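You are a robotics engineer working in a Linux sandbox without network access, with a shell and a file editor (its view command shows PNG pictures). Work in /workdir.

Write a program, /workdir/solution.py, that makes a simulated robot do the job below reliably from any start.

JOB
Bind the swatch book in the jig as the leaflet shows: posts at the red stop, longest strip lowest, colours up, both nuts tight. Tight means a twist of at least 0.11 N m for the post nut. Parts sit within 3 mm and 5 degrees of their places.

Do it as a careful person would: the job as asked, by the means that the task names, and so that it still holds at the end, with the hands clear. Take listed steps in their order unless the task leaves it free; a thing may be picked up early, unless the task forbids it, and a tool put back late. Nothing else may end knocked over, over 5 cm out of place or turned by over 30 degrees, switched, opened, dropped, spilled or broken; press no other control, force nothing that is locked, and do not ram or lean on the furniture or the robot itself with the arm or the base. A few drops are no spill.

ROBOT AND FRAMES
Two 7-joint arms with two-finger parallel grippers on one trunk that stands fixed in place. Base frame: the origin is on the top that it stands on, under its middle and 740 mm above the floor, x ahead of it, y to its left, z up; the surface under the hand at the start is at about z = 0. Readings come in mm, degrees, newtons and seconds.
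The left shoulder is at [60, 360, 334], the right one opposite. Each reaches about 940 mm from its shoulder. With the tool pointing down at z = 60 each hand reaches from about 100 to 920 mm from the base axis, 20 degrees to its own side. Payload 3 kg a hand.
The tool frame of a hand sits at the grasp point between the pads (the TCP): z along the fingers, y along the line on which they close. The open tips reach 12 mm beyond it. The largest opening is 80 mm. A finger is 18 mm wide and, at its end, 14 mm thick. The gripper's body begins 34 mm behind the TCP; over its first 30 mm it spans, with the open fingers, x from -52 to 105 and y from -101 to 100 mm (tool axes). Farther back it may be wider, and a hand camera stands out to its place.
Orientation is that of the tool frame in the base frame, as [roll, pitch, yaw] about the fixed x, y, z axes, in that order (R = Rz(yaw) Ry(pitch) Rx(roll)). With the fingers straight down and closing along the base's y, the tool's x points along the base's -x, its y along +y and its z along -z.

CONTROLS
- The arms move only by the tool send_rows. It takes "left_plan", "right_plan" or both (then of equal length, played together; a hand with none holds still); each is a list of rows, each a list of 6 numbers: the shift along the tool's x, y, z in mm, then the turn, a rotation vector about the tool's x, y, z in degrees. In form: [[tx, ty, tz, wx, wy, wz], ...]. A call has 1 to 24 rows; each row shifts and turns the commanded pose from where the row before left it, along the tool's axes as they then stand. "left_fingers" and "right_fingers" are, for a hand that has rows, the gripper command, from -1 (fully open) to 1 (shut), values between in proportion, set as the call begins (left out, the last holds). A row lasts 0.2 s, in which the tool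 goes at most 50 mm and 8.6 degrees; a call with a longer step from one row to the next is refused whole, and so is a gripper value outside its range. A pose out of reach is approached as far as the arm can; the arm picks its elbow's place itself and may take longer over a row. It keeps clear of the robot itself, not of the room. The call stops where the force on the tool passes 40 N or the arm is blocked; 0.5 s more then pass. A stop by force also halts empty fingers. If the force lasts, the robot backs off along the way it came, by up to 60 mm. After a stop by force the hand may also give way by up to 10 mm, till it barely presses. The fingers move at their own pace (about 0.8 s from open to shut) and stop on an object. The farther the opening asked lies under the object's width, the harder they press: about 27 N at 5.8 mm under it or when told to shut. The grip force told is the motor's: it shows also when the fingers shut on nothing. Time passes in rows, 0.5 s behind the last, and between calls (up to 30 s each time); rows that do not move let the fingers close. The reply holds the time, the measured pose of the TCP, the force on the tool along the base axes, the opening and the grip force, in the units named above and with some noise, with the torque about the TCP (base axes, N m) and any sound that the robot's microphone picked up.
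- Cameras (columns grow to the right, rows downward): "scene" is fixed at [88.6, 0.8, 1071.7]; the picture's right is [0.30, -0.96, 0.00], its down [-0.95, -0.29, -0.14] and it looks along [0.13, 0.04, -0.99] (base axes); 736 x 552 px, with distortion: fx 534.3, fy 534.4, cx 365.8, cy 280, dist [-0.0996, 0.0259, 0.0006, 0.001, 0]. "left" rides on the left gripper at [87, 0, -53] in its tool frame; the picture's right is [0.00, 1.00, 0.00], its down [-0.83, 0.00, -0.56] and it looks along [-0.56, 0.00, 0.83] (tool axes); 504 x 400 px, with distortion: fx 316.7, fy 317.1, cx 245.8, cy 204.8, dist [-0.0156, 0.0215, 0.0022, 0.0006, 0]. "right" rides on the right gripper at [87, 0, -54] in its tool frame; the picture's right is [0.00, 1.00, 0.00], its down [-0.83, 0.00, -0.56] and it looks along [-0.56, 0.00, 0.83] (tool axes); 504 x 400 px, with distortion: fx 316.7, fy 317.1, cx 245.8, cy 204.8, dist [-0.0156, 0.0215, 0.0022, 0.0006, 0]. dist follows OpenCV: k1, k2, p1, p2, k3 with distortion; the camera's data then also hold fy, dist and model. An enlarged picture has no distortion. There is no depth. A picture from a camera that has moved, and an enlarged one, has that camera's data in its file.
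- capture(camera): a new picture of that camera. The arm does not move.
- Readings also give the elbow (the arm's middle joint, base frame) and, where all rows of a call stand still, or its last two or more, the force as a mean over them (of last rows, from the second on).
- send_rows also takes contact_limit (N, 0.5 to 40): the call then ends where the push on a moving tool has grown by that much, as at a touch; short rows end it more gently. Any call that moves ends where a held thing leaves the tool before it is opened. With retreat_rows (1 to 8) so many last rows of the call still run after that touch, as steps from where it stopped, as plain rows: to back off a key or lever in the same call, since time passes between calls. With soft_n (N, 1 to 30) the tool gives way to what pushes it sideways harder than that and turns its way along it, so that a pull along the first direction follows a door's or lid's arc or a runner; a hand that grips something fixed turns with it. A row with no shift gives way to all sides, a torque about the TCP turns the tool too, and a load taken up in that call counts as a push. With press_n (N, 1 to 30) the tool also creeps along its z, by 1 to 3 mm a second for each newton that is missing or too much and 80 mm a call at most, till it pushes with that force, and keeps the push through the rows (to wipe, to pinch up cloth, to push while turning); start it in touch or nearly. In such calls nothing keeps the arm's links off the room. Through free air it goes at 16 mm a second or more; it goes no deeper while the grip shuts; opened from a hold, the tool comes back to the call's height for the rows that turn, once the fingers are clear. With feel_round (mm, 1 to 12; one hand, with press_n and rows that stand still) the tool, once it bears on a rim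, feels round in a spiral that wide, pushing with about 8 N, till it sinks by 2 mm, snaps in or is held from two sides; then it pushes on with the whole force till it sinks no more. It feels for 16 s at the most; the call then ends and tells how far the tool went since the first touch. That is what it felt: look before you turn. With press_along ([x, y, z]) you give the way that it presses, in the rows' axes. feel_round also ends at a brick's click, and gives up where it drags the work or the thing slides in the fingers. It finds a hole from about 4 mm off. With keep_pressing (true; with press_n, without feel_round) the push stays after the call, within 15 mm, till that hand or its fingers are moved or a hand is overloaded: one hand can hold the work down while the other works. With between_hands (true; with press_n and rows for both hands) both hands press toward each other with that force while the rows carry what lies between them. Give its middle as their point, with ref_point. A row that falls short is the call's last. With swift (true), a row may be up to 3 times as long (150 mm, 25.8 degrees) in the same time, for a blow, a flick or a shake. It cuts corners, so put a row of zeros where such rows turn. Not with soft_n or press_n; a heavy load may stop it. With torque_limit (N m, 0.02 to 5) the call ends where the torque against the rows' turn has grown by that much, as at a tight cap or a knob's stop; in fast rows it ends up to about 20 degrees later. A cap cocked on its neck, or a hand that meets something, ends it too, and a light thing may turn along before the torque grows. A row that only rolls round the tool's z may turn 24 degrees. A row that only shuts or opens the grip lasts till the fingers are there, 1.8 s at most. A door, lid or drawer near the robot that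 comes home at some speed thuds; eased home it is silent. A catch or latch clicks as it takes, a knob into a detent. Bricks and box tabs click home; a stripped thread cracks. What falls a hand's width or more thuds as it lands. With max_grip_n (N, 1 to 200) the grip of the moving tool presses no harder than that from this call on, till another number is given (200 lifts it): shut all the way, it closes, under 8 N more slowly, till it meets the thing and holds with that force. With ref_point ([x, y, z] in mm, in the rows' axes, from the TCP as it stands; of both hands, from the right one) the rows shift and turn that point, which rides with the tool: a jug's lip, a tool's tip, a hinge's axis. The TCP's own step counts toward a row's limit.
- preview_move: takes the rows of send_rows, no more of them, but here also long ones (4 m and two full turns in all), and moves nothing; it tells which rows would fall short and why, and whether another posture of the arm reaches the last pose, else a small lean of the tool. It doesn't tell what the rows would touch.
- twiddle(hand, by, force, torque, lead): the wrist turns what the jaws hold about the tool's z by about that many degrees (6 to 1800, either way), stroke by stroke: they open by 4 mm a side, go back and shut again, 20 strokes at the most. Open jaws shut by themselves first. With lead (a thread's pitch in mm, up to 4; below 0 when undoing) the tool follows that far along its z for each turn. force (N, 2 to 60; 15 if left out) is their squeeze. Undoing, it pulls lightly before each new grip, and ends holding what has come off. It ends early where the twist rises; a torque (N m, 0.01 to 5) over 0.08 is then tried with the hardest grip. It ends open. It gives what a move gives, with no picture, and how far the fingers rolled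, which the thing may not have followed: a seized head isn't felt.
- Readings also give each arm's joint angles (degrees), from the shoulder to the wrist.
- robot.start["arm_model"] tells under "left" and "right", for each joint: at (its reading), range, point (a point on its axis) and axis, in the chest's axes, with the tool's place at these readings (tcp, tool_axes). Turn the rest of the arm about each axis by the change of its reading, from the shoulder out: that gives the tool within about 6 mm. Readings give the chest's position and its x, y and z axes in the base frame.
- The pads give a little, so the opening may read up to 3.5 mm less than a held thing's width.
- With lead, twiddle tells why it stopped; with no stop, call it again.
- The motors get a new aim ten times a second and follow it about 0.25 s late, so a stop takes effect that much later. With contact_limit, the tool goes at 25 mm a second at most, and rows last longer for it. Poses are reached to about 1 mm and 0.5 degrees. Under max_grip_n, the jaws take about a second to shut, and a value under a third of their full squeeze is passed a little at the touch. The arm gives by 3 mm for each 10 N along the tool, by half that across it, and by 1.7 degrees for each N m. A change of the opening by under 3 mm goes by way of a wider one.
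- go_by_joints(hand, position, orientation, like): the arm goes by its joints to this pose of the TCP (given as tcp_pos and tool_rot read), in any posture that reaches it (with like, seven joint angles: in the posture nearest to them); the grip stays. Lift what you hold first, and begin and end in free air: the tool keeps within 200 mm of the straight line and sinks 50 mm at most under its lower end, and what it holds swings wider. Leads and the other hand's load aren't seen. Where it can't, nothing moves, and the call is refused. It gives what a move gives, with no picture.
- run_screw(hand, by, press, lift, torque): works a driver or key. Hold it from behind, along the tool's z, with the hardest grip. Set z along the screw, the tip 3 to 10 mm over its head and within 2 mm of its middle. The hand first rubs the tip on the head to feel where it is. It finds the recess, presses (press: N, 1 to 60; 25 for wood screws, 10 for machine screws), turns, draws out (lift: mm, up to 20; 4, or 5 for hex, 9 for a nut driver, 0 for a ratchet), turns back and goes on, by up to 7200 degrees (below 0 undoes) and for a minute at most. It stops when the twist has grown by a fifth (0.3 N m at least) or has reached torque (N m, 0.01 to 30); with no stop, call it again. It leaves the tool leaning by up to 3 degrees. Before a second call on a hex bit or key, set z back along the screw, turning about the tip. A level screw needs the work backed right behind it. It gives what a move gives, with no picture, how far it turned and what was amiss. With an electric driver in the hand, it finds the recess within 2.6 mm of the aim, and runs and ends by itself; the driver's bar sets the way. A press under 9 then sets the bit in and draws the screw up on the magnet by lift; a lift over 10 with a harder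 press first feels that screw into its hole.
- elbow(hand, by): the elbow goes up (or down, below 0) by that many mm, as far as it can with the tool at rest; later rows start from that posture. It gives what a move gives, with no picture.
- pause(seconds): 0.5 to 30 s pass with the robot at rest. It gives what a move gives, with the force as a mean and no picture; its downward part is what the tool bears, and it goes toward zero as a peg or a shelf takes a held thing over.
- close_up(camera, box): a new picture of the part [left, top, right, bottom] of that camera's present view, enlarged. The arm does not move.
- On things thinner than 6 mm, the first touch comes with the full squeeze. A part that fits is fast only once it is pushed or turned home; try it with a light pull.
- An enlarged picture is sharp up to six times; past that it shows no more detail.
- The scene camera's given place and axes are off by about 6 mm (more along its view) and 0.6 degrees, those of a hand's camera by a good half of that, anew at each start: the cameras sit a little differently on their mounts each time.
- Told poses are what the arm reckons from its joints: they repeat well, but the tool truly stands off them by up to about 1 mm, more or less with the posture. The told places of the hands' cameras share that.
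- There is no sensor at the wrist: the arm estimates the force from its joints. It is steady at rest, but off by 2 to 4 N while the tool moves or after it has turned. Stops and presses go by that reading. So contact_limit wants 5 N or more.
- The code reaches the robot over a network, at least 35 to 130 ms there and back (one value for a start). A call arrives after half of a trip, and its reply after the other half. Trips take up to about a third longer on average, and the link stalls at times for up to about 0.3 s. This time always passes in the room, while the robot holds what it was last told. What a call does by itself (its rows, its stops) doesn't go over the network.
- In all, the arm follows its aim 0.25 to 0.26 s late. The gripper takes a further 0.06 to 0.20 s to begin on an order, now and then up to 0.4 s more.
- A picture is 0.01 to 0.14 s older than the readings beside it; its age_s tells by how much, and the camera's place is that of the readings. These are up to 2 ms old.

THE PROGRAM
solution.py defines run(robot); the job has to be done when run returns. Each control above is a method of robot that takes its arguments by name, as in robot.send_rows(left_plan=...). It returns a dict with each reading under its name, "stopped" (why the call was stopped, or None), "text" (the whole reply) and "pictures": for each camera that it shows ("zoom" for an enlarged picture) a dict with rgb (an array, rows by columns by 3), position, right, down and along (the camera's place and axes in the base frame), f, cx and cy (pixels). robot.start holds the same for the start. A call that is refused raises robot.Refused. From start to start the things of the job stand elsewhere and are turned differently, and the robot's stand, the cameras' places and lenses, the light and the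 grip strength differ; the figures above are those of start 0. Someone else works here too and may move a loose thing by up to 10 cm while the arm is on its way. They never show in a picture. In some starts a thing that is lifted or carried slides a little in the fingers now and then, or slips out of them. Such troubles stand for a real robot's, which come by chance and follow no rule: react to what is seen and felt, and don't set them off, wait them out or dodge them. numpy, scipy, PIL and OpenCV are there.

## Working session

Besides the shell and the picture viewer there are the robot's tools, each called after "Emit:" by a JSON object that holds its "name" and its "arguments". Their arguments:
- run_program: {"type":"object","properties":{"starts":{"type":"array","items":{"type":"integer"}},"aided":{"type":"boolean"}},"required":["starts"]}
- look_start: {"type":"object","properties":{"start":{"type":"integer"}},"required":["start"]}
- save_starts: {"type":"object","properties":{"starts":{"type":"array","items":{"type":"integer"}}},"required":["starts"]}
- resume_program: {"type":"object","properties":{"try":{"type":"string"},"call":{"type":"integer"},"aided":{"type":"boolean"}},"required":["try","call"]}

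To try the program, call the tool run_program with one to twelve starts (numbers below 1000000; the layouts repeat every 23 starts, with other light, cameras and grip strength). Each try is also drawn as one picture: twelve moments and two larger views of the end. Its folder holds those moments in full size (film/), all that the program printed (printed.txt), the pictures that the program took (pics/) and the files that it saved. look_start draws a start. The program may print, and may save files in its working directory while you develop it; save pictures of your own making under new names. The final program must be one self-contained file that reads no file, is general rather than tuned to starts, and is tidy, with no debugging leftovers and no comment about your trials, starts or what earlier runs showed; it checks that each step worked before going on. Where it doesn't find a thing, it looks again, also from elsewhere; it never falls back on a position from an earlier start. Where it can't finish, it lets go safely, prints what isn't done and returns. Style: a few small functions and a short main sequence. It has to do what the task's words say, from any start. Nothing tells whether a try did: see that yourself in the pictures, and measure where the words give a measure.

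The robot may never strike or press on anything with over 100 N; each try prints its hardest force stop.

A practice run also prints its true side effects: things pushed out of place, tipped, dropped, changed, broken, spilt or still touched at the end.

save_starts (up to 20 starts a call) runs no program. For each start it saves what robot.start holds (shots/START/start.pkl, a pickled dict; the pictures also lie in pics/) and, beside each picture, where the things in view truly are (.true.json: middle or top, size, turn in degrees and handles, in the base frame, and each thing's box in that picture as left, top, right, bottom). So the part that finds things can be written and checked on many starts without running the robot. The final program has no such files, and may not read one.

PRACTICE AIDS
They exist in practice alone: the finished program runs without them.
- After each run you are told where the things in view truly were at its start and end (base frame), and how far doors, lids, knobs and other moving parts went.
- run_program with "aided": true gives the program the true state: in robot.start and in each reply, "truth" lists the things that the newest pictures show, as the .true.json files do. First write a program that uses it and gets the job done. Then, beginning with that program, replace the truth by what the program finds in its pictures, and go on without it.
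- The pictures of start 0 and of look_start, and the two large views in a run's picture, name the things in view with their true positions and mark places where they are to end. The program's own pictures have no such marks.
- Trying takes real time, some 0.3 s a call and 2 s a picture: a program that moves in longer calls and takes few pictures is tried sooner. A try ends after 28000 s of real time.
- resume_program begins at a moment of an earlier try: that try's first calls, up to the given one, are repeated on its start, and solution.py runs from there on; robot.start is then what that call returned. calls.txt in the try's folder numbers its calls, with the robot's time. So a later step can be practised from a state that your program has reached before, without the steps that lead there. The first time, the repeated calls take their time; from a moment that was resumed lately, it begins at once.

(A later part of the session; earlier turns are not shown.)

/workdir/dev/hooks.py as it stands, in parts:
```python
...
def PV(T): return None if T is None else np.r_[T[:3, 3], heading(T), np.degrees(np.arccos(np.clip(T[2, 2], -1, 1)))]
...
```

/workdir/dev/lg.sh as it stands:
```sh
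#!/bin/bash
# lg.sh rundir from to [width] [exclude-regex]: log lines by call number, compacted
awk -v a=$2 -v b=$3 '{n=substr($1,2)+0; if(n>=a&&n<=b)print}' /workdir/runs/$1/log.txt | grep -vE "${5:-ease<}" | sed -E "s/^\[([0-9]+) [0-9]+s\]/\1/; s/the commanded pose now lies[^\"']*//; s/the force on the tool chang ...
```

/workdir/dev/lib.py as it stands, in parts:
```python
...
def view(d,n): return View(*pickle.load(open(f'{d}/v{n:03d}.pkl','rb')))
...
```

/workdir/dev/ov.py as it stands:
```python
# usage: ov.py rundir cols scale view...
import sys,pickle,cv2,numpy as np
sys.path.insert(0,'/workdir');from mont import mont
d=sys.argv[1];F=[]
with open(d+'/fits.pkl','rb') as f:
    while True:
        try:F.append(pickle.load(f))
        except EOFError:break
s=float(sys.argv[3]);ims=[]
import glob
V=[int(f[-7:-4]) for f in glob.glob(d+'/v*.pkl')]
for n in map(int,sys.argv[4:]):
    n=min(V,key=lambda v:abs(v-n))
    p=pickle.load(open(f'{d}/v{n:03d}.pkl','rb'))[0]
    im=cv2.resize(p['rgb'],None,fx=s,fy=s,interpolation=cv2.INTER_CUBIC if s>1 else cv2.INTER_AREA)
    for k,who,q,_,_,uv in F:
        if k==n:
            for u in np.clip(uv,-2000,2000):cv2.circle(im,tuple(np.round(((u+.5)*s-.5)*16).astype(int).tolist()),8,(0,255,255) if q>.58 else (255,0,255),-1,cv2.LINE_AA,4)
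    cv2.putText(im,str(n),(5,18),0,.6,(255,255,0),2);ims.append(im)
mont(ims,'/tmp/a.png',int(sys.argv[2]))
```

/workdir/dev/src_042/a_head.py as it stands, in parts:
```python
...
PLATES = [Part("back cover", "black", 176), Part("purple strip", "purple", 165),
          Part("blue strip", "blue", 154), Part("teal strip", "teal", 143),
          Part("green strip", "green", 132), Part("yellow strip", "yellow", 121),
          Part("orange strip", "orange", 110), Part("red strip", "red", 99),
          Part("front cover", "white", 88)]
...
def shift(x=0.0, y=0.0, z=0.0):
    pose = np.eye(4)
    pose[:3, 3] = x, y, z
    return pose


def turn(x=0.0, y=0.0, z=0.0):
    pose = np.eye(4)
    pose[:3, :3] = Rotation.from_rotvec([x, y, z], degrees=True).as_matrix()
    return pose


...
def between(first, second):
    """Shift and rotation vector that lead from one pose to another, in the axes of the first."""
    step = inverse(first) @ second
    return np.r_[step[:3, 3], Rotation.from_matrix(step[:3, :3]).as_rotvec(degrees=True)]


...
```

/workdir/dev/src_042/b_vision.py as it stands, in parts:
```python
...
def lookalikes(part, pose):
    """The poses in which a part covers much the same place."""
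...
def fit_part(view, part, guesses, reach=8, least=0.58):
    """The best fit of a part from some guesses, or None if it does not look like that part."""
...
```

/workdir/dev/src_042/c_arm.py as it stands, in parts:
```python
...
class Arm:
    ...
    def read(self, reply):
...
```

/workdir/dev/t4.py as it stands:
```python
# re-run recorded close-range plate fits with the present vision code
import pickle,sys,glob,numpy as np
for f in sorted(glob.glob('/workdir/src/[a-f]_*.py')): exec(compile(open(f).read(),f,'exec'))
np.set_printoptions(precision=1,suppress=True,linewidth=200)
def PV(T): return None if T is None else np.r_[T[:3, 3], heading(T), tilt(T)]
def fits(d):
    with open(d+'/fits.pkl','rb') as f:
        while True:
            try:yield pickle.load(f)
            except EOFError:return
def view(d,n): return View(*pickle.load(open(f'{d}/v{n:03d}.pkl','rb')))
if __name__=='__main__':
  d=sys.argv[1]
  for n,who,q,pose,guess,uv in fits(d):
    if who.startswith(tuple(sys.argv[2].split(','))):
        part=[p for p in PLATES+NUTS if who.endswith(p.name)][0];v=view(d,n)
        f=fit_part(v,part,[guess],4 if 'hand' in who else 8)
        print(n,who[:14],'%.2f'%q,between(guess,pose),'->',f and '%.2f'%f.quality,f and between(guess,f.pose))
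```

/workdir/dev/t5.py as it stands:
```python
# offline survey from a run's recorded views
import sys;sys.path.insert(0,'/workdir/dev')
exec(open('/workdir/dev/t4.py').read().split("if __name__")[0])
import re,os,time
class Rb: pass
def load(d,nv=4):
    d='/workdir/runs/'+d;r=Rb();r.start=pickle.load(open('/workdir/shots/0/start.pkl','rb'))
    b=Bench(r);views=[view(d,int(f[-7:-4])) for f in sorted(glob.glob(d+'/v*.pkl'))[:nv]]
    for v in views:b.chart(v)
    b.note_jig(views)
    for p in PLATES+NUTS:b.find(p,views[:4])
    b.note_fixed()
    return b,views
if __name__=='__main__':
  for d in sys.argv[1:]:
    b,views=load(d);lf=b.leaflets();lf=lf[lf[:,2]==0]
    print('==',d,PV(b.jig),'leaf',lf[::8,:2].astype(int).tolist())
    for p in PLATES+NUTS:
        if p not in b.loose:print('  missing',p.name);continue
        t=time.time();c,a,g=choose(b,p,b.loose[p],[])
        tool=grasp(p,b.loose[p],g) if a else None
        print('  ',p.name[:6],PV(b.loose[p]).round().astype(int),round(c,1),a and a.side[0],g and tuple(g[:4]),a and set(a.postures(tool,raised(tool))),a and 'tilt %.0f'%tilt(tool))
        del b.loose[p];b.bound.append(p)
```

```bash
cd /workdir && dev/lg.sh 043_start32 0 666 190 'find_part|fit_part|find_jig' | grep -E ">>|=====|STOP|SHORT" | head -190
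```

```text
0 ===== purple strip
13 >> choose purple strip -> (65.1 left0 (66.5 0 0 7 50.0 0.2))
16 >> choose purple strip -> (63.0 left0 (66.5 0 0 7 50.0 0.2))
26 >> pick left0 purple strip -> [15.45 0.14 10.24 0.56 179.04]
26 >> free_spot left0 purple strip -> [223.58 -30.58 15. -0.22 0. ]
31 >> set_down left0 purple strip -> None
33 >> choose purple strip -> (27.9 left0 (11 0 40 6 50.0 18))
35 >> choose purple strip -> (27.1 left0 (11 0 40 6 50.0 18))
45 >> pick left0 purple strip -> [55.15 0.66 51.84 0.26 139.95]
47 >> look_at_book left0 purple strip -> [55.19 0.54 51.88 0.06 139.87]
54 >> thread left0 purple strip -> True
58 >> bind purple strip -> None
58 ===== blue strip
58 >> choose blue strip -> (63.6 left0 (61.0 0 0 7 50.0 0.4))
65 >> choose blue strip -> (62.1 left0 (69.0 0 0 7 50.0 0.4))
75 >> pick left0 blue strip -> [8.74 -0.02 5.05 0.25 178.84]
75 >> free_spot left0 blue strip -> [216.42 719.45 15. 179.78 0. ]
88 >> set_down left1 blue strip -> None
90 >> choose blue strip -> (26.7 left1 (11 0 40 6 50.0 18))
92 >> choose blue strip -> (25.8 left1 (11 0 40 6 50.0 18))
102 >> pick left1 blue strip -> [51.43 0.2 48.68 -0.16 139.5 ]
103 glide<change_posture l [154.0 701.1 94.1] [-178.1 -35.4 -12.2] w 49.5 q [-150 51 62 129 164 -33 -92] ['SHORT: row 6 (row 6: joint 5 6 at its end (1 is at the shoulder); short by 8.0 mm a
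107 glide<change_posture l [156.7 694.8 95.4] [-177.2 -33.9 -16.2] w 49.5 q [-149 50 62 130 162 -33 -93] ['SHORT: row 3 (row 3: joint 5 6 at its end (1 is at the shoulder); short by 4.0 mm a
111 glide<change_posture l [159.3 688.4 96.6] [-176.5 -32.2 -19.7] w 49.5 q [-147 47 62 131 164 -33 -96] ['SHORT: row 3 (row 3: joint 5 6 at its end (1 is at the shoulder); short by 4.0 mm a
112 glide<change_posture l [161.4 682.6 97.4] [-175.7 -30.8 -23.3] w 49.5 q [-146 46 62 132 162 -33 -96] ['SHORT: row 3 (row 3: joint 5 6 at its end (1 is at the shoulder); short by 4.0 mm a
116 glide<change_posture l [164.9 673.0 100.3] [-174.7 -28.0 -29.6] w 49.5 q [-143 42 61 133 164 -33 -101] ['SHORT: row 4 (row 4: joint 5 6 at its end (1 is at the shoulder); short by 8.0 mm
120 glide<change_posture l [169.2 660.9 102.5] [-174.0 -24.8 -37.2] w 49.5 q [-140 39 61 135 164 -33 -105] ['SHORT: row 4 (row 4: joint 5 6 at its end (1 is at the shoulder); short by 10.0 m
120 >> look_at_book left1 blue strip -> None
120 >> free_spot left1 blue strip -> [216.42 719.45 15. 179.78 0. ]
124 >> set_down left1 blue strip -> None
126 >> choose blue strip -> (25.9 left1 (11 0 40 6 50.0 18))
128 >> choose blue strip -> (26.1 left1 (11 0 40 6 50.0 18))
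138 >> pick left1 blue strip -> [51.5 0.26 48.88 -0.03 139.4 ]
139 glide<change_posture l [152.8 706.8 93.2] [-178.5 -37.0 -9.7] w 49.5 q [-151 52 62 129 164 -33 -92] ['SHORT: row 5 (row 5: joint 5 6 at its end (1 is at the shoulder); short by 4.0 mm an
143 glide<change_posture l [155.5 699.9 95.0] [-177.4 -35.3 -13.7] w 49.5 q [-150 51 63 130 162 -33 -92] ['SHORT: row 3 (row 3: joint 5 6 at its end (1 is at the shoulder); short by 4.0 mm a
147 glide<change_posture l [158.2 693.7 96.2] [-176.4 -33.7 -17.7] w 49.5 q [-148 48 61 130 165 -33 -97] ['SHORT: row 3 (row 3: joint 5 6 at its end (1 is at the shoulder); short by 4.0 mm a
148 glide<change_posture l [159.9 687.6 96.7] [-175.8 -32.3 -21.0] w 49.5 q [-147 47 62 131 164 -33 -97] ['SHORT: row 3 (row 3: joint 5 6 at its end (1 is at the shoulder); short by 4.0 mm a
152 glide<change_posture l [161.8 682.0 97.6] [-175.4 -30.9 -24.2] w 49.5 q [-146 46 62 132 162 -33 -97] ['SHORT: row 3 (row 3: joint 5 6 at its end (1 is at the shoulder); short by 4.0 mm a
156 glide<change_posture l [165.8 671.9 100.0] [-174.4 -28.1 -30.3] w 49.5 q [-144 42 61 134 164 -33 -102] ['SHORT: row 4 (row 4: joint 5 6 at its end (1 is at the shoulder); short by 8.0 mm
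156 >> look_at_book left1 blue strip -> None
156 >> free_spot left1 blue strip -> [216.46 729.45 15. 179.78 0. ]
157 glide<change_posture l [169.6 660.4 102.5] [-173.8 -24.9 -37.8] w 49.5 q [-140 39 61 135 164 -33 -106] ['SHORT: row 4 (row 4: joint 5 6 at its end (1 is at the shoulder); short by 10.0 m
161 glide<change_posture l [178.3 641.5 107.6] [-173.7 -19.3 -51.0] w 49.5 q [-134 32 60 138 164 -33 -112] ['SHORT: row 5 (row 5: joint 5 6 at its end (1 is at the shoulder); short by 9.0 mm
176 >> set_down left0 blue strip -> None
178 >> choose blue strip -> (26.6 left0 (11 0 40 6 50.0 18))
184 >> choose blue strip -> (26.2 left0 (11 0 40 6 50.0 18))
194 >> pick left0 blue strip -> [50.19 0.25 48.51 -0.34 139.83]
200 >> look_at_book left0 blue strip -> [50.28 0.19 48.24 -0.25 140.24]
207 >> thread left0 blue strip -> True
211 >> bind blue strip -> None
211 ===== teal strip
211 >> choose teal strip -> (39.0 left0 (11 0 40 6 50.0 18))
221 glide<travel l [163.8 579.7 91.2] [-179.6 -36.8 -8.6] w 79.4 q [-164 44 68 152 164 -20 -92] ['SHORT: row 21 (row 21: joint 1 5 at its end (1 is at the shoulder); short by 3.0 mm and 2.0 
226 glide<travel l [164.0 579.6 90.3] [-179.7 -36.8 -8.1] w 79.4 q [-164 44 68 152 164 -20 -92] ['SHORT: row 3 (row 3: joint 1 5 at its end (1 is at the shoulder); short by 6.0 mm and 4.0 de
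231 glide<travel l [163.9 579.6 89.0] [-179.6 -36.8 -7.6] w 79.4 q [-164 44 67 153 164 -20 -92] ['SHORT: row 3 (row 3: joint 1 5 at its end (1 is at the shoulder); short by 6.0 mm and 4.0 de
231 >> choose teal strip -> (50.3 left1 (11 0 40 6 50.0 18))
232 glide<travel l [164.5 579.7 89.8] [-179.6 -36.8 -7.6] w 79.4 q [-164 44 68 153 165 -20 -92] ['SHORT: row 3 (row 3: joint 1 5 at its end (1 is at the shoulder); short by 12.0 mm and 8.0 d
237 glide<travel l [164.4 579.5 88.8] [-179.6 -36.8 -7.1] w 79.4 q [-164 44 67 153 165 -19 -91] ['SHORT: row 3 (row 3: joint 1 5 at its end (1 is at the shoulder); short by 12.0 mm and 7.0 d
242 glide<travel l [165.3 579.7 89.0] [-179.6 -36.8 -7.1] w 79.4 q [-164 44 68 153 165 -19 -91] ['SHORT: row 3 (row 3: joint 1 5 at its end (1 is at the shoulder); short by 13.0 mm and 7.0 d
242 >> choose teal strip -> (68.8 left1 (71.5 180 0 7 50.0 1.0))
243 glide<travel l [183.1 588.0 91.0] [-178.2 -26.9 -47.9] w 79.4 q [-134 37 59 142 164 -33 -111] ['SHORT: row 9 (row 9: joint 5 6 at its end (1 is at the shoulder); short by 2.0 mm and 4.0 
247 glide<travel l [185.2 585.5 92.1] [-176.8 -22.8 -59.3] w 79.4 q [-128 33 57 142 164 -33 -117] ['SHORT: row 4 (row 4: joint 5 6 at its end (1 is at the shoulder); short by 3.0 mm and 4.0 
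251 glide<travel l [189.9 584.0 93.5] [-176.1 -18.1 -74.8] w 79.4 q [-120 29 54 142 164 -33 -127] ['SHORT: row 5 (row 5: joint 5 6 at its end (1 is at the shoulder); short by 2.0 mm and 4.0 
251 >> choose teal strip -> (70.5 left1 (31.5 180 0 7 50.0 3.0))
261 >> choose teal strip -> (71.5 left-1 (31.5 180 0 3 50.0 7.0))
267 >> choose teal strip -> (70.9 left0 (23.5 180 0 3 50.0 7.8))
277 >> pick left0 teal strip -> [-47.9 -0.27 10.16 -179.63 179.75]
277 >> free_spot left0 teal strip -> [225.85 569.41 15. -0.22 0. ]
287 >> set_down left1 teal strip -> None
289 >> choose teal strip -> (26.2 left1 (11 0 40 6 50.0 18))
294 >> choose teal strip -> (24.8 left0 (11 0 40 6 50.0 18))
304 >> pick left0 teal strip -> [46.79 -0.23 44.58 -0.56 140.25]
305 >> look_at_book left0 teal strip -> None
307 >> choose teal strip -> (24.9 left0 (11 0 40 6 50.0 18))
309 >> choose teal strip -> (24.7 left0 (11 0 40 6 50.0 18))
319 >> pick left0 teal strip -> [46.87 -0.16 44.83 0.26 139.87]
321 >> look_at_book left0 teal strip -> [46.8 -0.28 44.83 -0.16 140.16]
328 >> thread left0 teal strip -> True
332 >> bind teal strip -> None
332 ===== green strip
332 >> choose green strip -> (28.4 left0 (11 0 40 6 50.0 18))
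339 >> choose green strip -> (69.8 left0 (58.0 0 0 3 50.0 4.0))
345 >> choose green strip -> (70.3 left0 (58.0 0 0 3 50.0 4.0))
355 >> pick left0 green strip -> [8. -0.01 9.65 0.36 179.37]
355 >> free_spot left0 green strip -> [216.27 679.45 15. 179.78 0. ]
366 >> set_down left1 green strip -> None
368 >> choose green strip -> (27.6 left1 (11 0 40 6 50.0 18))
370 >> choose green strip -> (27.5 left1 (11 0 40 6 50.0 18))
380 >> pick left1 green strip -> [42.28 0.36 41.48 0.17 138.68]
381 glide<change_posture l [170.8 652.0 98.7] [-178.2 -31.8 -24.2] w 49.5 q [-146 45 63 136 163 -33 -97] ['SHORT: row 8 (row 8: joint 5 6 at its end (1 is at the shoulder); short by 6.0 mm a
385 glide<change_posture l [173.6 644.0 100.3] [-177.1 -29.2 -30.3] w 49.5 q [-144 42 63 137 163 -33 -100] ['SHORT: row 4 (row 4: joint 5 6 at its end (1 is at the shoulder); short by 6.0 mm
389 glide<change_posture l [177.1 634.8 102.8] [-176.4 -25.8 -37.8] w 49.5 q [-140 38 62 138 164 -33 -104] ['SHORT: row 4 (row 4: joint 5 6 at its end (1 is at the shoulder); short by 8.0 mm
390 glide<change_posture l [185.8 616.1 109.0] [-175.6 -18.6 -54.8] w 49.5 q [-132 30 61 141 164 -33 -112] ['SHORT: row 5 (row 5: joint 5 6 at its end (1 is at the shoulder); short by 4.0 mm
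402 >> look_at_book left0 green strip -> [46.77 0.13 34.81 0.51 147.76]
409 >> thread left0 green strip -> True
411 lift<let_go l [220.8 431.5 67.9] [179.6 -31.6 -89.3] w 58.5 q [-108 -74 98 174 90 104 -11] ['SHORT: row 2 (row 2: joint 4 at its end (1 is at the shoulder); short by 9.0 mm and 0.0 degre
413 >> bind green strip -> None
413 ===== yellow strip
413 >> choose yellow strip -> (69.0 right0 (60.5 180 0 3 50.0 4.6))
422 >> choose yellow strip -> (62.3 right0 (60.5 180 0 7 50.0 0.6))
432 >> pick right0 yellow strip -> [0.24 0.16 6.11 -179.92 179.67]
432 >> free_spot right0 yellow strip -> [223.58 -30.58 15. -0.22 0. ]
437 >> set_down right0 yellow strip -> None
439 >> choose yellow strip -> (28.8 left0 (11 0 40 6 50.0 18))
444 >> choose yellow strip -> (26.5 left0 (11 0 40 6 50.0 18))
454 >> pick left0 yellow strip -> [38.82 -0.57 38.32 -0.43 140.06]
462 >> look_at_book left0 yellow strip -> [38.76 -0.56 38.35 -0.52 140.07]
469 >> thread left0 yellow strip -> True
473 >> bind yellow strip -> None
473 ===== orange strip
473 >> choose orange strip -> (63.8 left0 (55.0 180 0 7 50.0 0.4))
480 >> choose orange strip -> (62.2 left0 (55.0 180 0 7 50.0 0.4))
490 >> pick left0 orange strip -> [0.3 -0. 4.46 -179.84 179.45]
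490 >> free_spot left0 orange strip -> [223.84 39.42 15. -0.22 0. ]
495 >> set_down left0 orange strip -> None
497 >> choose orange strip -> (43.9 left0 (11 0 40 6 50.0 18))
500 >> choose orange strip -> (42.5 left0 (11 0 40 6 50.0 18))
510 >> pick left0 orange strip -> [33.63 0.67 34.8 0.81 139.89]
511 >> look_at_book left0 orange strip -> None
513 >> choose orange strip -> (63.5 left0 (39.0 0 0 7 50.0 1.2))
515 >> choose orange strip -> (63.2 left0 (39.0 0 0 7 50.0 1.2))
525 >> pick left0 orange strip -> [16.43 0.29 5. 0.52 178.37]
525 >> free_spot left0 orange strip -> [223.99 79.42 15. -0.22 0. ]
529 >> set_down left0 orange strip -> None
531 >> choose orange strip -> (42.7 left0 (11 0 40 6 50.0 18))
533 >> choose orange strip -> (42.2 left0 (11 0 40 6 50.0 18))
543 >> pick left0 orange strip -> [33.92 0.37 33.86 0.46 139.52]
545 >> look_at_book left0 orange strip -> [33.83 0.23 33.84 0.35 139.73]
552 >> thread left0 orange strip -> True
556 >> bind orange strip -> None
556 ===== red strip
556 >> choose red strip -> (79.9 left0 (89.5 0 0 3 50.0 8.2))
567 >> choose red strip -> (inf None None)
569 >> choose red strip -> (inf None None)
569 >> clearing red strip -> (74.2 red strip [20. -0.42 0. -0. 0. ])
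571 slide<make_room l [276.0 551.1 23.5] [179.9 -0.2 -1.4] w 16.1 q [-54 25 22 146 139 -14 5] {cl6} ["stopped in row 10 (left hand): LIMIT; "] STOP
573 >> slide red strip -> None
573 >> make_room red strip -> True
573 >> choose red strip -> (63.8 left1 (41.5 180 0 7 50.0 0.6))
579 >> choose red strip -> (inf None None)
584 >> choose red strip -> (inf None None)
584 >> clearing red strip -> (72.3 red strip [28.39 28.18 0. -0. 0. ])
586 slide<make_room l [277.1 549.9 15.3] [179.7 0.0 89.6] w 15.8 q [-28 26 -26 150 -120 -13 -21] {cl6} ["stopped in row 12 (left hand): LIMIT; "] STOP
588 >> slide red strip -> None
588 >> make_room red strip -> True
588 >> choose red strip -> (62.0 left-1 (49.5 180 0 7 50.0 0.2))
590 >> choose red strip -> (62.1 left-1 (49.5 180 0 7 50.0 0.2))
600 >> pick left-1 red strip -> [0.52 -0.04 9.82 179.93 179.74]
600 >> free_spot left-1 red strip -> [225.85 569.41 15. -0.22 0. ]
604 >> set_down left-1 red strip -> None
606 >> choose red strip -> (27.4 left-1 (11 0 40 6 50.0 18))
611 >> choose red strip -> (25.9 left0 (11 0 40 6 50.0 18))
621 >> pick left0 red strip -> [30.3 -0.08 31.09 -0.31 140.18]
623 >> look_at_book left0 red strip -> [30.3 -0.05 31.24 -0.36 140.12]
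630 >> thread left0 red strip -> True
654 >> choose red strip -> (28.3 left0 (11 0 40 6 50.0 18))
657 >> choose red strip -> (1130.9 left0 (11 0 40 6 50.0 18))
665 >> make_room red strip -> True
665 >> bind red strip -> None
665 ===== front cover
665 >> choose front cover -> (inf None None)
```

```bash
cd /workdir && dev/lg.sh 043_start32 620 666 190 'find_jig|fit_part' ; dev/lg.sh 043_start32 44 60 190 'find_jig|fit_part';  dev/lg.sh 043_start32 303 308 190 'find_jig|fit_part'; dev/lg.sh 043_start32 509 513 190 'find_jig|fit_part'
```

```text
620 pick<fetch l [268.2 568.4 48.7] [-179.3 -40.0 179.4] w 49.5 q [-55 17 19 150 -34 55 -6] 
621 FIT in_hand red strip view 621 [225. 568.4 44.37 -0.18 0.19] q 0.79 moved [-0.12 -0.41 0.05 0.12 0.13 0.3 ]
621 >> pick left0 red strip -> [30.3 -0.08 31.09 -0.31 140.18]
622 glide<travel l [275.2 450.7 85.2] [-179.2 -39.7 -90.5] w 49.5 q [-61 -1 22 167 42 50 13] 
623 FIT in_hand red strip view 623 [275.31 407.44 80.52 90.01 0.18] q 0.89 moved [-0.09 0.03 -0.12 0.05 -0.06 0.03]
623 FIT note_book view 623 [219.76 350.62 19. 89.86 0. ] q 0.67 moved [2.78 2.84 0. -0. 0. -0.02]
623 FIT note_book view 623 [219.76 350.62 19.01 89.85 0. ] q 0.68 moved [-0.01 -0. 0.01 -0. 0. -0.01]
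623 >> look_at_book left0 red strip -> [30.3 -0.05 31.24 -0.36 140.12]
624 ease<thread l [219.8 433.2 69.2] [-179.6 -39.8 -90.7] w 49.5 q [-124 -35 94 171 69 74 -12] 
625 ease<thread l [219.9 431.6 65.9] [-179.1 -39.8 -90.6] w 49.5 q [-125 -34 96 171 70 73 -12] 
626 ease<thread l [219.8 432.8 65.3] [-178.9 -40.2 -90.7] w 49.5 q [-127 -34 96 171 70 73 -12] 
627 ease<thread l [219.7 433.0 62.0] [-179.0 -39.6 -90.7] w 49.5 q [-127 -35 98 171 71 73 -13] 
628 thread<deliver l [220.1 431.7 55.2] [-179.5 -39.7 -90.7] w 49.5 q [-130 -35 101 170 72 73 -14] {cl8} 
629 FIT in_hand red strip view 629 [219.93 388.42 50.36 89.57 0.19] q 0.64 moved [-0.02 -0.04 -0.16 -0. 0.12 -0.04]
630 thread<deliver l [220.1 432.7 53.1] [-179.4 -39.7 -90.7] w 49.5 q [-131 -36 102 170 72 73 -14] {cl12} 
630 >> thread left0 red strip -> True
631 fingers<let_go l [220.1 432.8 53.0] [-179.4 -40.2 -90.8] w 58.5 q [-132 -36 103 169 72 73 -14] 
632 lift<let_go l [245.5 444.4 89.4] [-179.5 -40.0 -90.7] w 58.5 q [-121 -35 88 168 65 77 -7] 
633 lift<deliver l [247.7 445.0 90.4] [-179.4 -40.0 -90.7] w 79.4 q [-121 -35 88 168 65 77 -7] 
634 FIT sight red strip view 634 [220.73 391.77 44.09 89.41 3.57] q 0.47 moved [2.66 -0.86 4.08 -3.52 -0.56 -0.42]
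635 lift<glide l [247.7 445.0 90.4] [-179.4 -40.0 -90.7] w 79.4 q [-121 -35 88 168 65 77 -7] 
636 swing<straighten l [247.7 444.6 90.2] [-179.4 -40.0 -90.6] w 79.4 q [-104 -11 65 170 48 57 6] 
637 swing<straighten l [247.7 445.2 90.5] [-179.4 -40.0 -90.6] w 79.4 q [-84 -7 43 171 43 53 9] 
638 swing<straighten l [248.2 445.4 90.4] [-179.4 -39.9 -90.6] w 79.4 q [-46 -5 4 171 39 50 13] 
639 swing<straighten l [248.3 445.3 90.6] [-179.4 -39.8 -90.6] w 79.4 q [-16 -6 -28 172 35 48 16] 
640 glide<travel l [359.8 641.1 439.6] [-179.8 -26.8 -180.0] w 79.4 q [-6 -14 -26 115 -19 102 -30] 
642 glide<travel l [358.5 329.9 440.0] [179.9 -27.3 -179.9] w 79.4 q [5 -28 -1 128 2 107 5] 
644 glide<travel l [241.4 672.3 298.8] [-179.8 0.0 -120.2] w 79.4 q [-29 -36 -30 154 -20 60 16] 
645 glide<travel r [359.3 20.1 440.4] [-180.0 -27.0 -179.9] w 80.1 q [-53 -31 78 101 41 112 23] 
646 glide<travel r [359.4 19.8 440.2] [-180.0 -27.0 -179.9] w 80.1 q [-53 -31 78 101 41 112 23] 
648 lift<glide r [359.4 19.8 440.2] [-180.0 -27.0 -179.9] w 80.1 q [-53 -31 78 101 41 112 23] 
649 swing<straighten r [359.2 19.4 440.0] [179.9 -27.0 -179.7] w 80.1 q [-28 -6 69 104 23 100 39] 
650 swing<straighten r [359.1 19.9 440.3] [179.9 -26.9 -179.7] w 80.1 q [22 -2 21 104 19 98 42] 
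651 swing<straighten r [359.2 19.9 440.4] [179.9 -26.9 -179.7] w 80.1 q [49 -2 -5 104 18 98 43] 
652 swing<straighten r [359.2 19.9 440.5] [179.9 -26.9 -179.7] w 80.1 q [49 -2 -5 104 18 98 43] 
653 glide<travel r [359.5 -290.0 440.7] [-180.0 -26.9 179.8] w 80.1 q [35 -30 -20 128 -1 106 20] 
654 FIT find_part red strip view 641 [212.52 373.41 11.47 91.14 6.28] q 0.55 moved [3.41 -0.02 2.47 -1.53 6.09 1.06]
654 FIT find_part red strip view 647 [214.88 405.08 11.4 89.18 0.89] q 0.55 moved [4.78 3.13 2.4 -0.13 -0.89 5.19]
654 FIT find_part red strip UNDER view 647 [91.69 240.38 7.67 -174.34 4.22] q 0.91 moved [1.72 0.21 -1.33 -2.07 6.29 179.59]
654 FIT find_part red strip UNDER view 654 [218. -392.71 8.28 89.84 13.23] q 0.66 moved [-5.21 -0.5 -0.72 -13.23 0.2 -0.18]
654 FIT find_part red strip view 641 [212.52 373.41 11.47 91.14 6.28] q 0.55 moved [3.41 -0.02 2.47 -1.53 6.09 1.06]
654 FIT find_part red strip view 641 [214.6 377.8 20.17 90.54 4.18] q 0.62 moved [2.8 0.4 2.17 -0.45 4.15 0.53]
654 FIT find_part red strip view 641 [217.08 383.26 31.02 89.99 1.96] q 0.75 moved [0.76 0.42 2.02 0.4 1.92 0. ]
654 FIT find_part red strip view 641 [219.92 388.79 42.28 89.48 1.53] q 0.81 moved [1.29 0.08 2.28 1.2 -0.95 -0.53]
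654 FIT find_part red strip view 641 [222.15 393.69 52.11 89.08 3.25] q 0.85 moved [1.19 0.35 0.11 1.23 -3.01 -0.95]
654 FIT find_part red strip view 641 [222.66 410.27 53.87 -90.15 0.55] q 0.83 moved [-4.73 -0.16 1.87 0.31 0.8 179.84]
654 FIT find_part red strip view 643 [216.31 393.05 22.71 89.62 3.42] q 0.65 moved [0.55 -1.31 4.71 3.17 -1.3 -0.42]
654 FIT find_part red strip view 643 [219.39 388.73 37.19 89.21 3.88] q 0.68 moved [-1.27 -1.89 8.19 1.29 -3.66 -0.83]
654 FIT find_part red strip view 643 [220.63 388.2 44.62 89.48 2.21] q 0.77 moved [-1.8 -0.63 4.62 -1.07 -1.93 -0.5 ]
654 FIT find_part red strip view 643 [221.77 387.52 51.31 89.75 2.11] q 0.79 moved [0.02 0.73 -0.69 -2.1 -0.19 -0.25]
654 FIT find_part red strip view 647 [214.88 405.08 11.4 89.18 0.89] q 0.55 moved [4.78 3.13 2.4 -0.13 -0.89 5.19]
654 FIT find_part red strip view 647 [217.91 401.72 21.35 89.02 3.06] q 0.70 moved [3.98 2.52 3.35 2.67 -1.5 4.98]
654 FIT find_part red strip view 647 [216.27 373.96 17.52 -89.19 2.63] q 0.68 moved [-1.04 1.23 -0.48 -3.64 1.93 -179.12]
654 FIT find_part red strip view 647 [220.16 394.06 31.93 89.53 1.3 ] q 0.91 moved [1.56 -0.16 2.93 1.25 -0.34 -0.47]
654 FIT find_part red strip view 647 [219.65 366.53 30.22 -89.09 3.49] q 0.58 moved [-0.97 0.35 1.22 -4.72 2.74 -178.96]
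654 FIT find_part red strip view 647 [222.25 386.77 42.38 89.47 0.53] q 0.96 moved [1.77 0.25 2.38 0.52 0.11 -0.53]
654 FIT find_part red strip view 647 [221.96 360.45 41.32 -89.49 2.36] q 0.65 moved [0.45 0.54 1.32 -3.11 2. -179.43]
654 FIT find_part red strip view 647 [224.44 379.36 53.54 88.75 3.19] q 0.93 moved [1.86 0.56 1.54 -1.06 -3.01 -1.23]
654 FIT find_part red strip view 647 [223.93 351.99 52.66 -89.92 1.72] q 0.65 moved [1.99 1.07 0.66 0.45 -2.66 -179.9 ]
654 >> choose red strip -> (28.3 left0 (11 0 40 6 50.0 18))
655 glide<travel r [239.3 -671.9 300.7] [180.0 0.0 120.1] w 80.1 q [-8 -48 -49 152 -37 68 30] 
656 glide<travel l [245.5 446.2 89.8] [178.6 -37.0 -90.1] w 79.4 q [-12 -8 -31 173 31 46 20] 
657 FIT sight red strip view 657 [220.04 391.3 44.4 89.43 4.55] q 0.57 moved [-2.82 1.91 -7.62 -5.77 2.55 0.52]
657 FIT find_part red strip view 657 [219.98 391.42 44.15 89.61 4.44] q 0.61 moved [1.42 2.52 -7.85 -4.44 -0. -0.39]
657 >> choose red strip -> (1130.9 left0 (11 0 40 6 50.0 18))
658 glide<change_posture l [285.5 616.6 131.0] [-179.8 -3.2 138.9] w 79.4 q [-11 -12 -43 166 -27 26 -69] 
659 glide<change_posture l [286.9 629.6 135.2] [-179.8 -0.2 127.2] w 79.4 q [-5 -13 -51 164 -23 26 -86] 
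660 swing<straighten l [286.7 629.7 135.2] [-179.8 -0.2 127.2] w 79.4 q [-26 -10 -27 165 -11 25 -95] 
661 swing<straighten l [286.7 629.4 134.8] [-179.7 -0.2 127.2] w 79.4 q [-48 -9 -2 165 -1 24 -102] 
662 swing<change_posture l [349.9 625.0 121.9] [161.5 -4.9 129.8] w 79.4 q [-12 3 -43 160 -74 -2 -31] 
663 swing<change_posture l [219.7 553.5 125.8] [179.9 0.1 128.6] w 79.4 q [24 15 -85 154 -147 -28 38] 
664 glide<travel l [261.8 399.8 90.2] [179.9 0.0 44.7] w 79.4 q [37 7 -55 160 -160 -17 8] 
665 FIT sight red strip view 665 [218.45 389.75 40.21 89.88 0.51] q 0.83 moved [-1.67 1.82 -3.82 4.05 0.34 0.28]
665 >> make_room red strip -> True
665 >> bind red strip -> None
665 ===== front cover
665 >> choose front cover -> (inf None None)
666 glide<travel l [175.7 190.2 89.9] [179.6 9.9 -83.0] w 79.4 q [106 17 -52 154 -160 -26 -48] 
44 pick<fetch l [298.3 -30.5 48.9] [179.7 -40.1 -179.1] w 49.5 q [14 36 35 126 12 53 39] 
45 FIT in_hand purple strip view 45 [222.72 -30.76 44.77 0.28 0.33] q 1.00 moved [-0.13 0.33 0.33 0.01 0.01 -0.24]
45 >> pick left0 purple strip -> [55.15 0.66 51.84 0.26 139.95]
46 glide<travel l [275.7 440.1 86.5] [-179.8 -39.9 -90.0] w 49.5 q [-39 -2 2 168 43 49 14] 
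47 FIT in_hand purple strip view 47 [275.34 364.48 82.1 89.68 0.37] q 1.00 moved [-0.06 -0.11 -0.01 0.34 -0.08 -0.03]
47 FIT note_book view 47 [219.71 350.78 19. 89.83 0. ] q 0.85 moved [4.35 3.31 -0. 0. -0. 0.04]
47 FIT note_book view 47 [219.72 350.77 19. 89.84 0. ] q 0.83 moved [-0.02 -0.01 0. 0. 0. 0.01]
47 >> look_at_book left0 purple strip -> [55.19 0.54 51.88 0.06 139.87]
48 ease<thread l [220.3 431.9 69.7] [-179.9 -40.0 -89.8] w 49.5 q [-124 -39 95 171 71 78 -12] 
49 ease<thread l [219.8 431.7 65.8] [-179.3 -39.8 -90.2] w 49.5 q [-125 -39 96 171 72 78 -13] 
50 ease<thread l [219.7 432.0 64.6] [-179.2 -40.3 -90.3] w 49.5 q [-126 -39 97 170 72 78 -14] 
51 ease<thread l [219.5 431.8 61.6] [-179.2 -40.3 -90.3] w 49.5 q [-127 -39 99 170 73 77 -14] 
52 thread<deliver l [219.8 431.6 54.7] [-179.9 -40.3 -89.3] w 49.5 q [-130 -39 102 170 74 77 -14] {cl8} 
53 FIT in_hand purple strip view 53 [220.29 356.03 50.46 90.23 0.42] q 0.98 moved [0.08 -0.02 -0.37 -0.29 -0.59 -0.09]
54 thread<deliver l [219.8 432.0 34.5] [-179.9 -40.4 -89.8] w 49.5 q [-137 -41 110 168 78 76 -17] {cl12} 
54 >> thread left0 purple strip -> True
55 fingers<let_go l [219.8 432.0 34.5] [-179.9 -40.4 -89.8] w 58.5 q [-137 -41 110 168 78 76 -17] 
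56 lift<let_go l [246.8 443.7 90.1] [-180.0 -40.4 -89.8] w 58.5 q [-121 -39 90 167 67 81 -8] 
57 lift<deliver l [247.3 444.5 89.8] [180.0 -40.5 -89.8] w 79.4 q [-122 -39 90 167 67 81 -8] 
58 FIT sight purple strip view 58 [219.03 355.76 22.5 90.13 1. ] q 0.81 moved [-0.52 0.71 0.5 0.95 0.3 0.29]
58 >> bind purple strip -> None
58 ===== blue strip
58 >> choose blue strip -> (63.6 left0 (61.0 0 0 7 50.0 0.4))
59 lift<glide l [247.3 444.5 89.8] [180.0 -40.5 -89.8] w 79.4 q [-122 -39 90 167 67 81 -8] 
60 swing<straighten l [247.3 444.9 90.0] [180.0 -40.5 -89.8] w 79.4 q [-118 -21 82 169 56 65 0] 
303 pick<fetch l [290.0 569.1 54.4] [-179.1 -36.8 179.8] w 49.5 q [-40 15 6 149 -27 51 -11] 
304 FIT in_hand teal strip view 304 [225.83 568.39 46.74 0.57 2.94] q 0.98 moved [-0.16 0.29 0.25 0.48 0.28 0.11]
304 >> pick left0 teal strip -> [46.79 -0.23 44.58 -0.56 140.25]
305 glide<travel l [317.9 564.0 89.6] [-179.7 -37.5 -158.9] w 0.0 q [-40 13 6 143 -10 61 -5] ['stopped in row 7 (left hand): the held thing left the tool; the commanded pose is now the measu
305 >> look_at_book left0 teal strip -> None
306 lift<deliver l [317.9 563.8 89.5] [-179.7 -37.5 -158.9] w 80.1 q [-40 13 6 143 -10 61 -5] 
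307 FIT sight teal strip view 307 [220.16 367.68 27.21 90.14 2. ] q 0.85 moved [0.59 -0.46 -0.71 1.98 -0.34 0.23]
307 FIT find_part teal strip view 307 [237.64 568.09 16.8 -1.06 3.23] q 1.00 moved [0.14 0.59 7.8 -0.45 -3.19 -1.04]
307 FIT find_part teal strip view 307 [237.64 568.08 16.87 -1.06 3.27] q 1.00 moved [-2.36 0.58 -1.13 -0.47 -3.24 -1.04]
307 FIT find_part teal strip view 307 [237.64 568.07 17.01 -1.07 3.35] q 1.00 moved [0.14 0.57 -11.99 -0.51 -3.31 -1.06]
307 >> choose teal strip -> (24.9 left0 (11 0 40 6 50.0 18))
308 glide<travel l [302.3 567.5 90.5] [-179.3 -36.3 178.7] w 80.1 q [-38 9 6 149 -24 56 -14] 
509 pick<fetch l [271.4 39.0 48.8] [-180.0 -40.1 179.8] w 49.5 q [26 24 20 138 25 52 24] 
510 FIT in_hand orange strip view 510 [223.26 39.84 43.84 -1. 0.31] q 0.94 moved [-0.92 -0.1 -0.27 -0.19 -0.01 -0.62]
510 >> pick left0 orange strip -> [33.63 0.67 34.8 0.81 139.89]
511 glide<travel l [357.4 219.2 89.5] [180.0 -40.4 -131.8] w 0.0 q [6 8 6 153 44 52 22] ['stopped in row 11 (left hand): the held thing left the tool; the commanded pose is now the measured 
511 >> look_at_book left0 orange strip -> None
512 lift<deliver l [356.9 218.7 90.4] [-180.0 -40.3 -131.9] w 79.9 q [6 8 6 153 44 52 22] 
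513 FIT sight orange strip view 513 [219.62 383.51 36.98 90.01 0. ] q 0.00 moved [0. 0. 0. 0. 0. 0.]
513 FIT find_part orange strip view 513 [263.55 112.28 13.31 21.34 8.26] q 0.92 moved [-7. 0.14 4.31 4.05 7.2 -2.41]
513 FIT find_part orange strip view 513 [287.68 122.14 10.6 -158.6 8.22] q 0.83 moved [-5.57 -0.66 1.6 10.68 -6.95 177.22]
513 FIT find_part orange strip view 513 [263.8 112.62 14.08 21.52 8.01] q 0.92 moved [5.26 -4.21 -3.92 4.2 6.82 3.77]
513 FIT find_part orange strip view 513 [290.01 125.66 20.21 -157.62 11.94] q 0.58 moved [1.82 -2.52 -8.79 -6.81 16.93 -174.3 ]
513 FIT find_part orange strip view 513 [266.56 116.07 23.57 22.37 12.91] q 0.60 moved [-0.5 -6.6 -5.43 12.09 4.53 4.79]
513 >> choose orange strip -> (63.5 left0 (39.0 0 0 7 50.0 1.2))
```

```bash
cd /workdir && cat > dev/t26.py <<'E'
exec(open('/workdir/dev/t5.py').read().split("if __name__=='__main__':\n  for")[0])
d='/workdir/runs/043_start32';red=PLATES[7]
seat=shift(219.76,350.62,19)@turn(z=89.85)@shift((176-99)/2,0,21)
for n in (634,657):
    v=view(d,n)
    for r in (8,5,3,2):
        f=fit_part(v,red,lookalikes(red,seat),r,0.1);print(n,r,PV(f.pose),round(f.quality,2),round(f.support,2),between(seat,f.pose).round(1))
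E
python dev/t26.py; python dev/ov.py runs/043_start32 2 1 634 657
```

```text
634 8 [220.8 391.8  44.2  89.4   3.6] 0.54 0.55 [ 2.6 -0.9  4.2 -3.5 -0.6 -0.4]
634 5 [220.2 389.6  40.2  89.9   1.4] 0.71 1.07 [ 0.5 -0.4  0.2  1.4  0.4  0. ]
634 3 [220.2 389.6  40.6  89.7   0.6] 0.77 1.25 [ 0.5 -0.3  0.6  0.6 -0.1 -0.1]
634 2 [220.2 389.6  40.5  89.7   0.6] 0.77 1.25 [ 0.5 -0.3  0.5  0.6 -0.  -0.1]
657 8 [219.9 391.6  43.4  89.8   3.4] 0.51 0.49 [ 2.5 -0.1  3.4 -3.3  0.5 -0. ]
657 5 [220.1 391.8  43.2  90.2   2.6] 0.52 0.51 [ 2.7 -0.2  3.2 -2.1  1.4  0.3]
657 3 [219.6 389.8  40.7  89.6   0.6] 0.73 1.14 [ 0.7  0.2  0.7  0.6 -0.1 -0.3]
657 2 [219.6 389.8  40.6  89.6   0.6] 0.75 1.2 [ 0.7  0.2  0.6  0.6 -0.1 -0.3]
```

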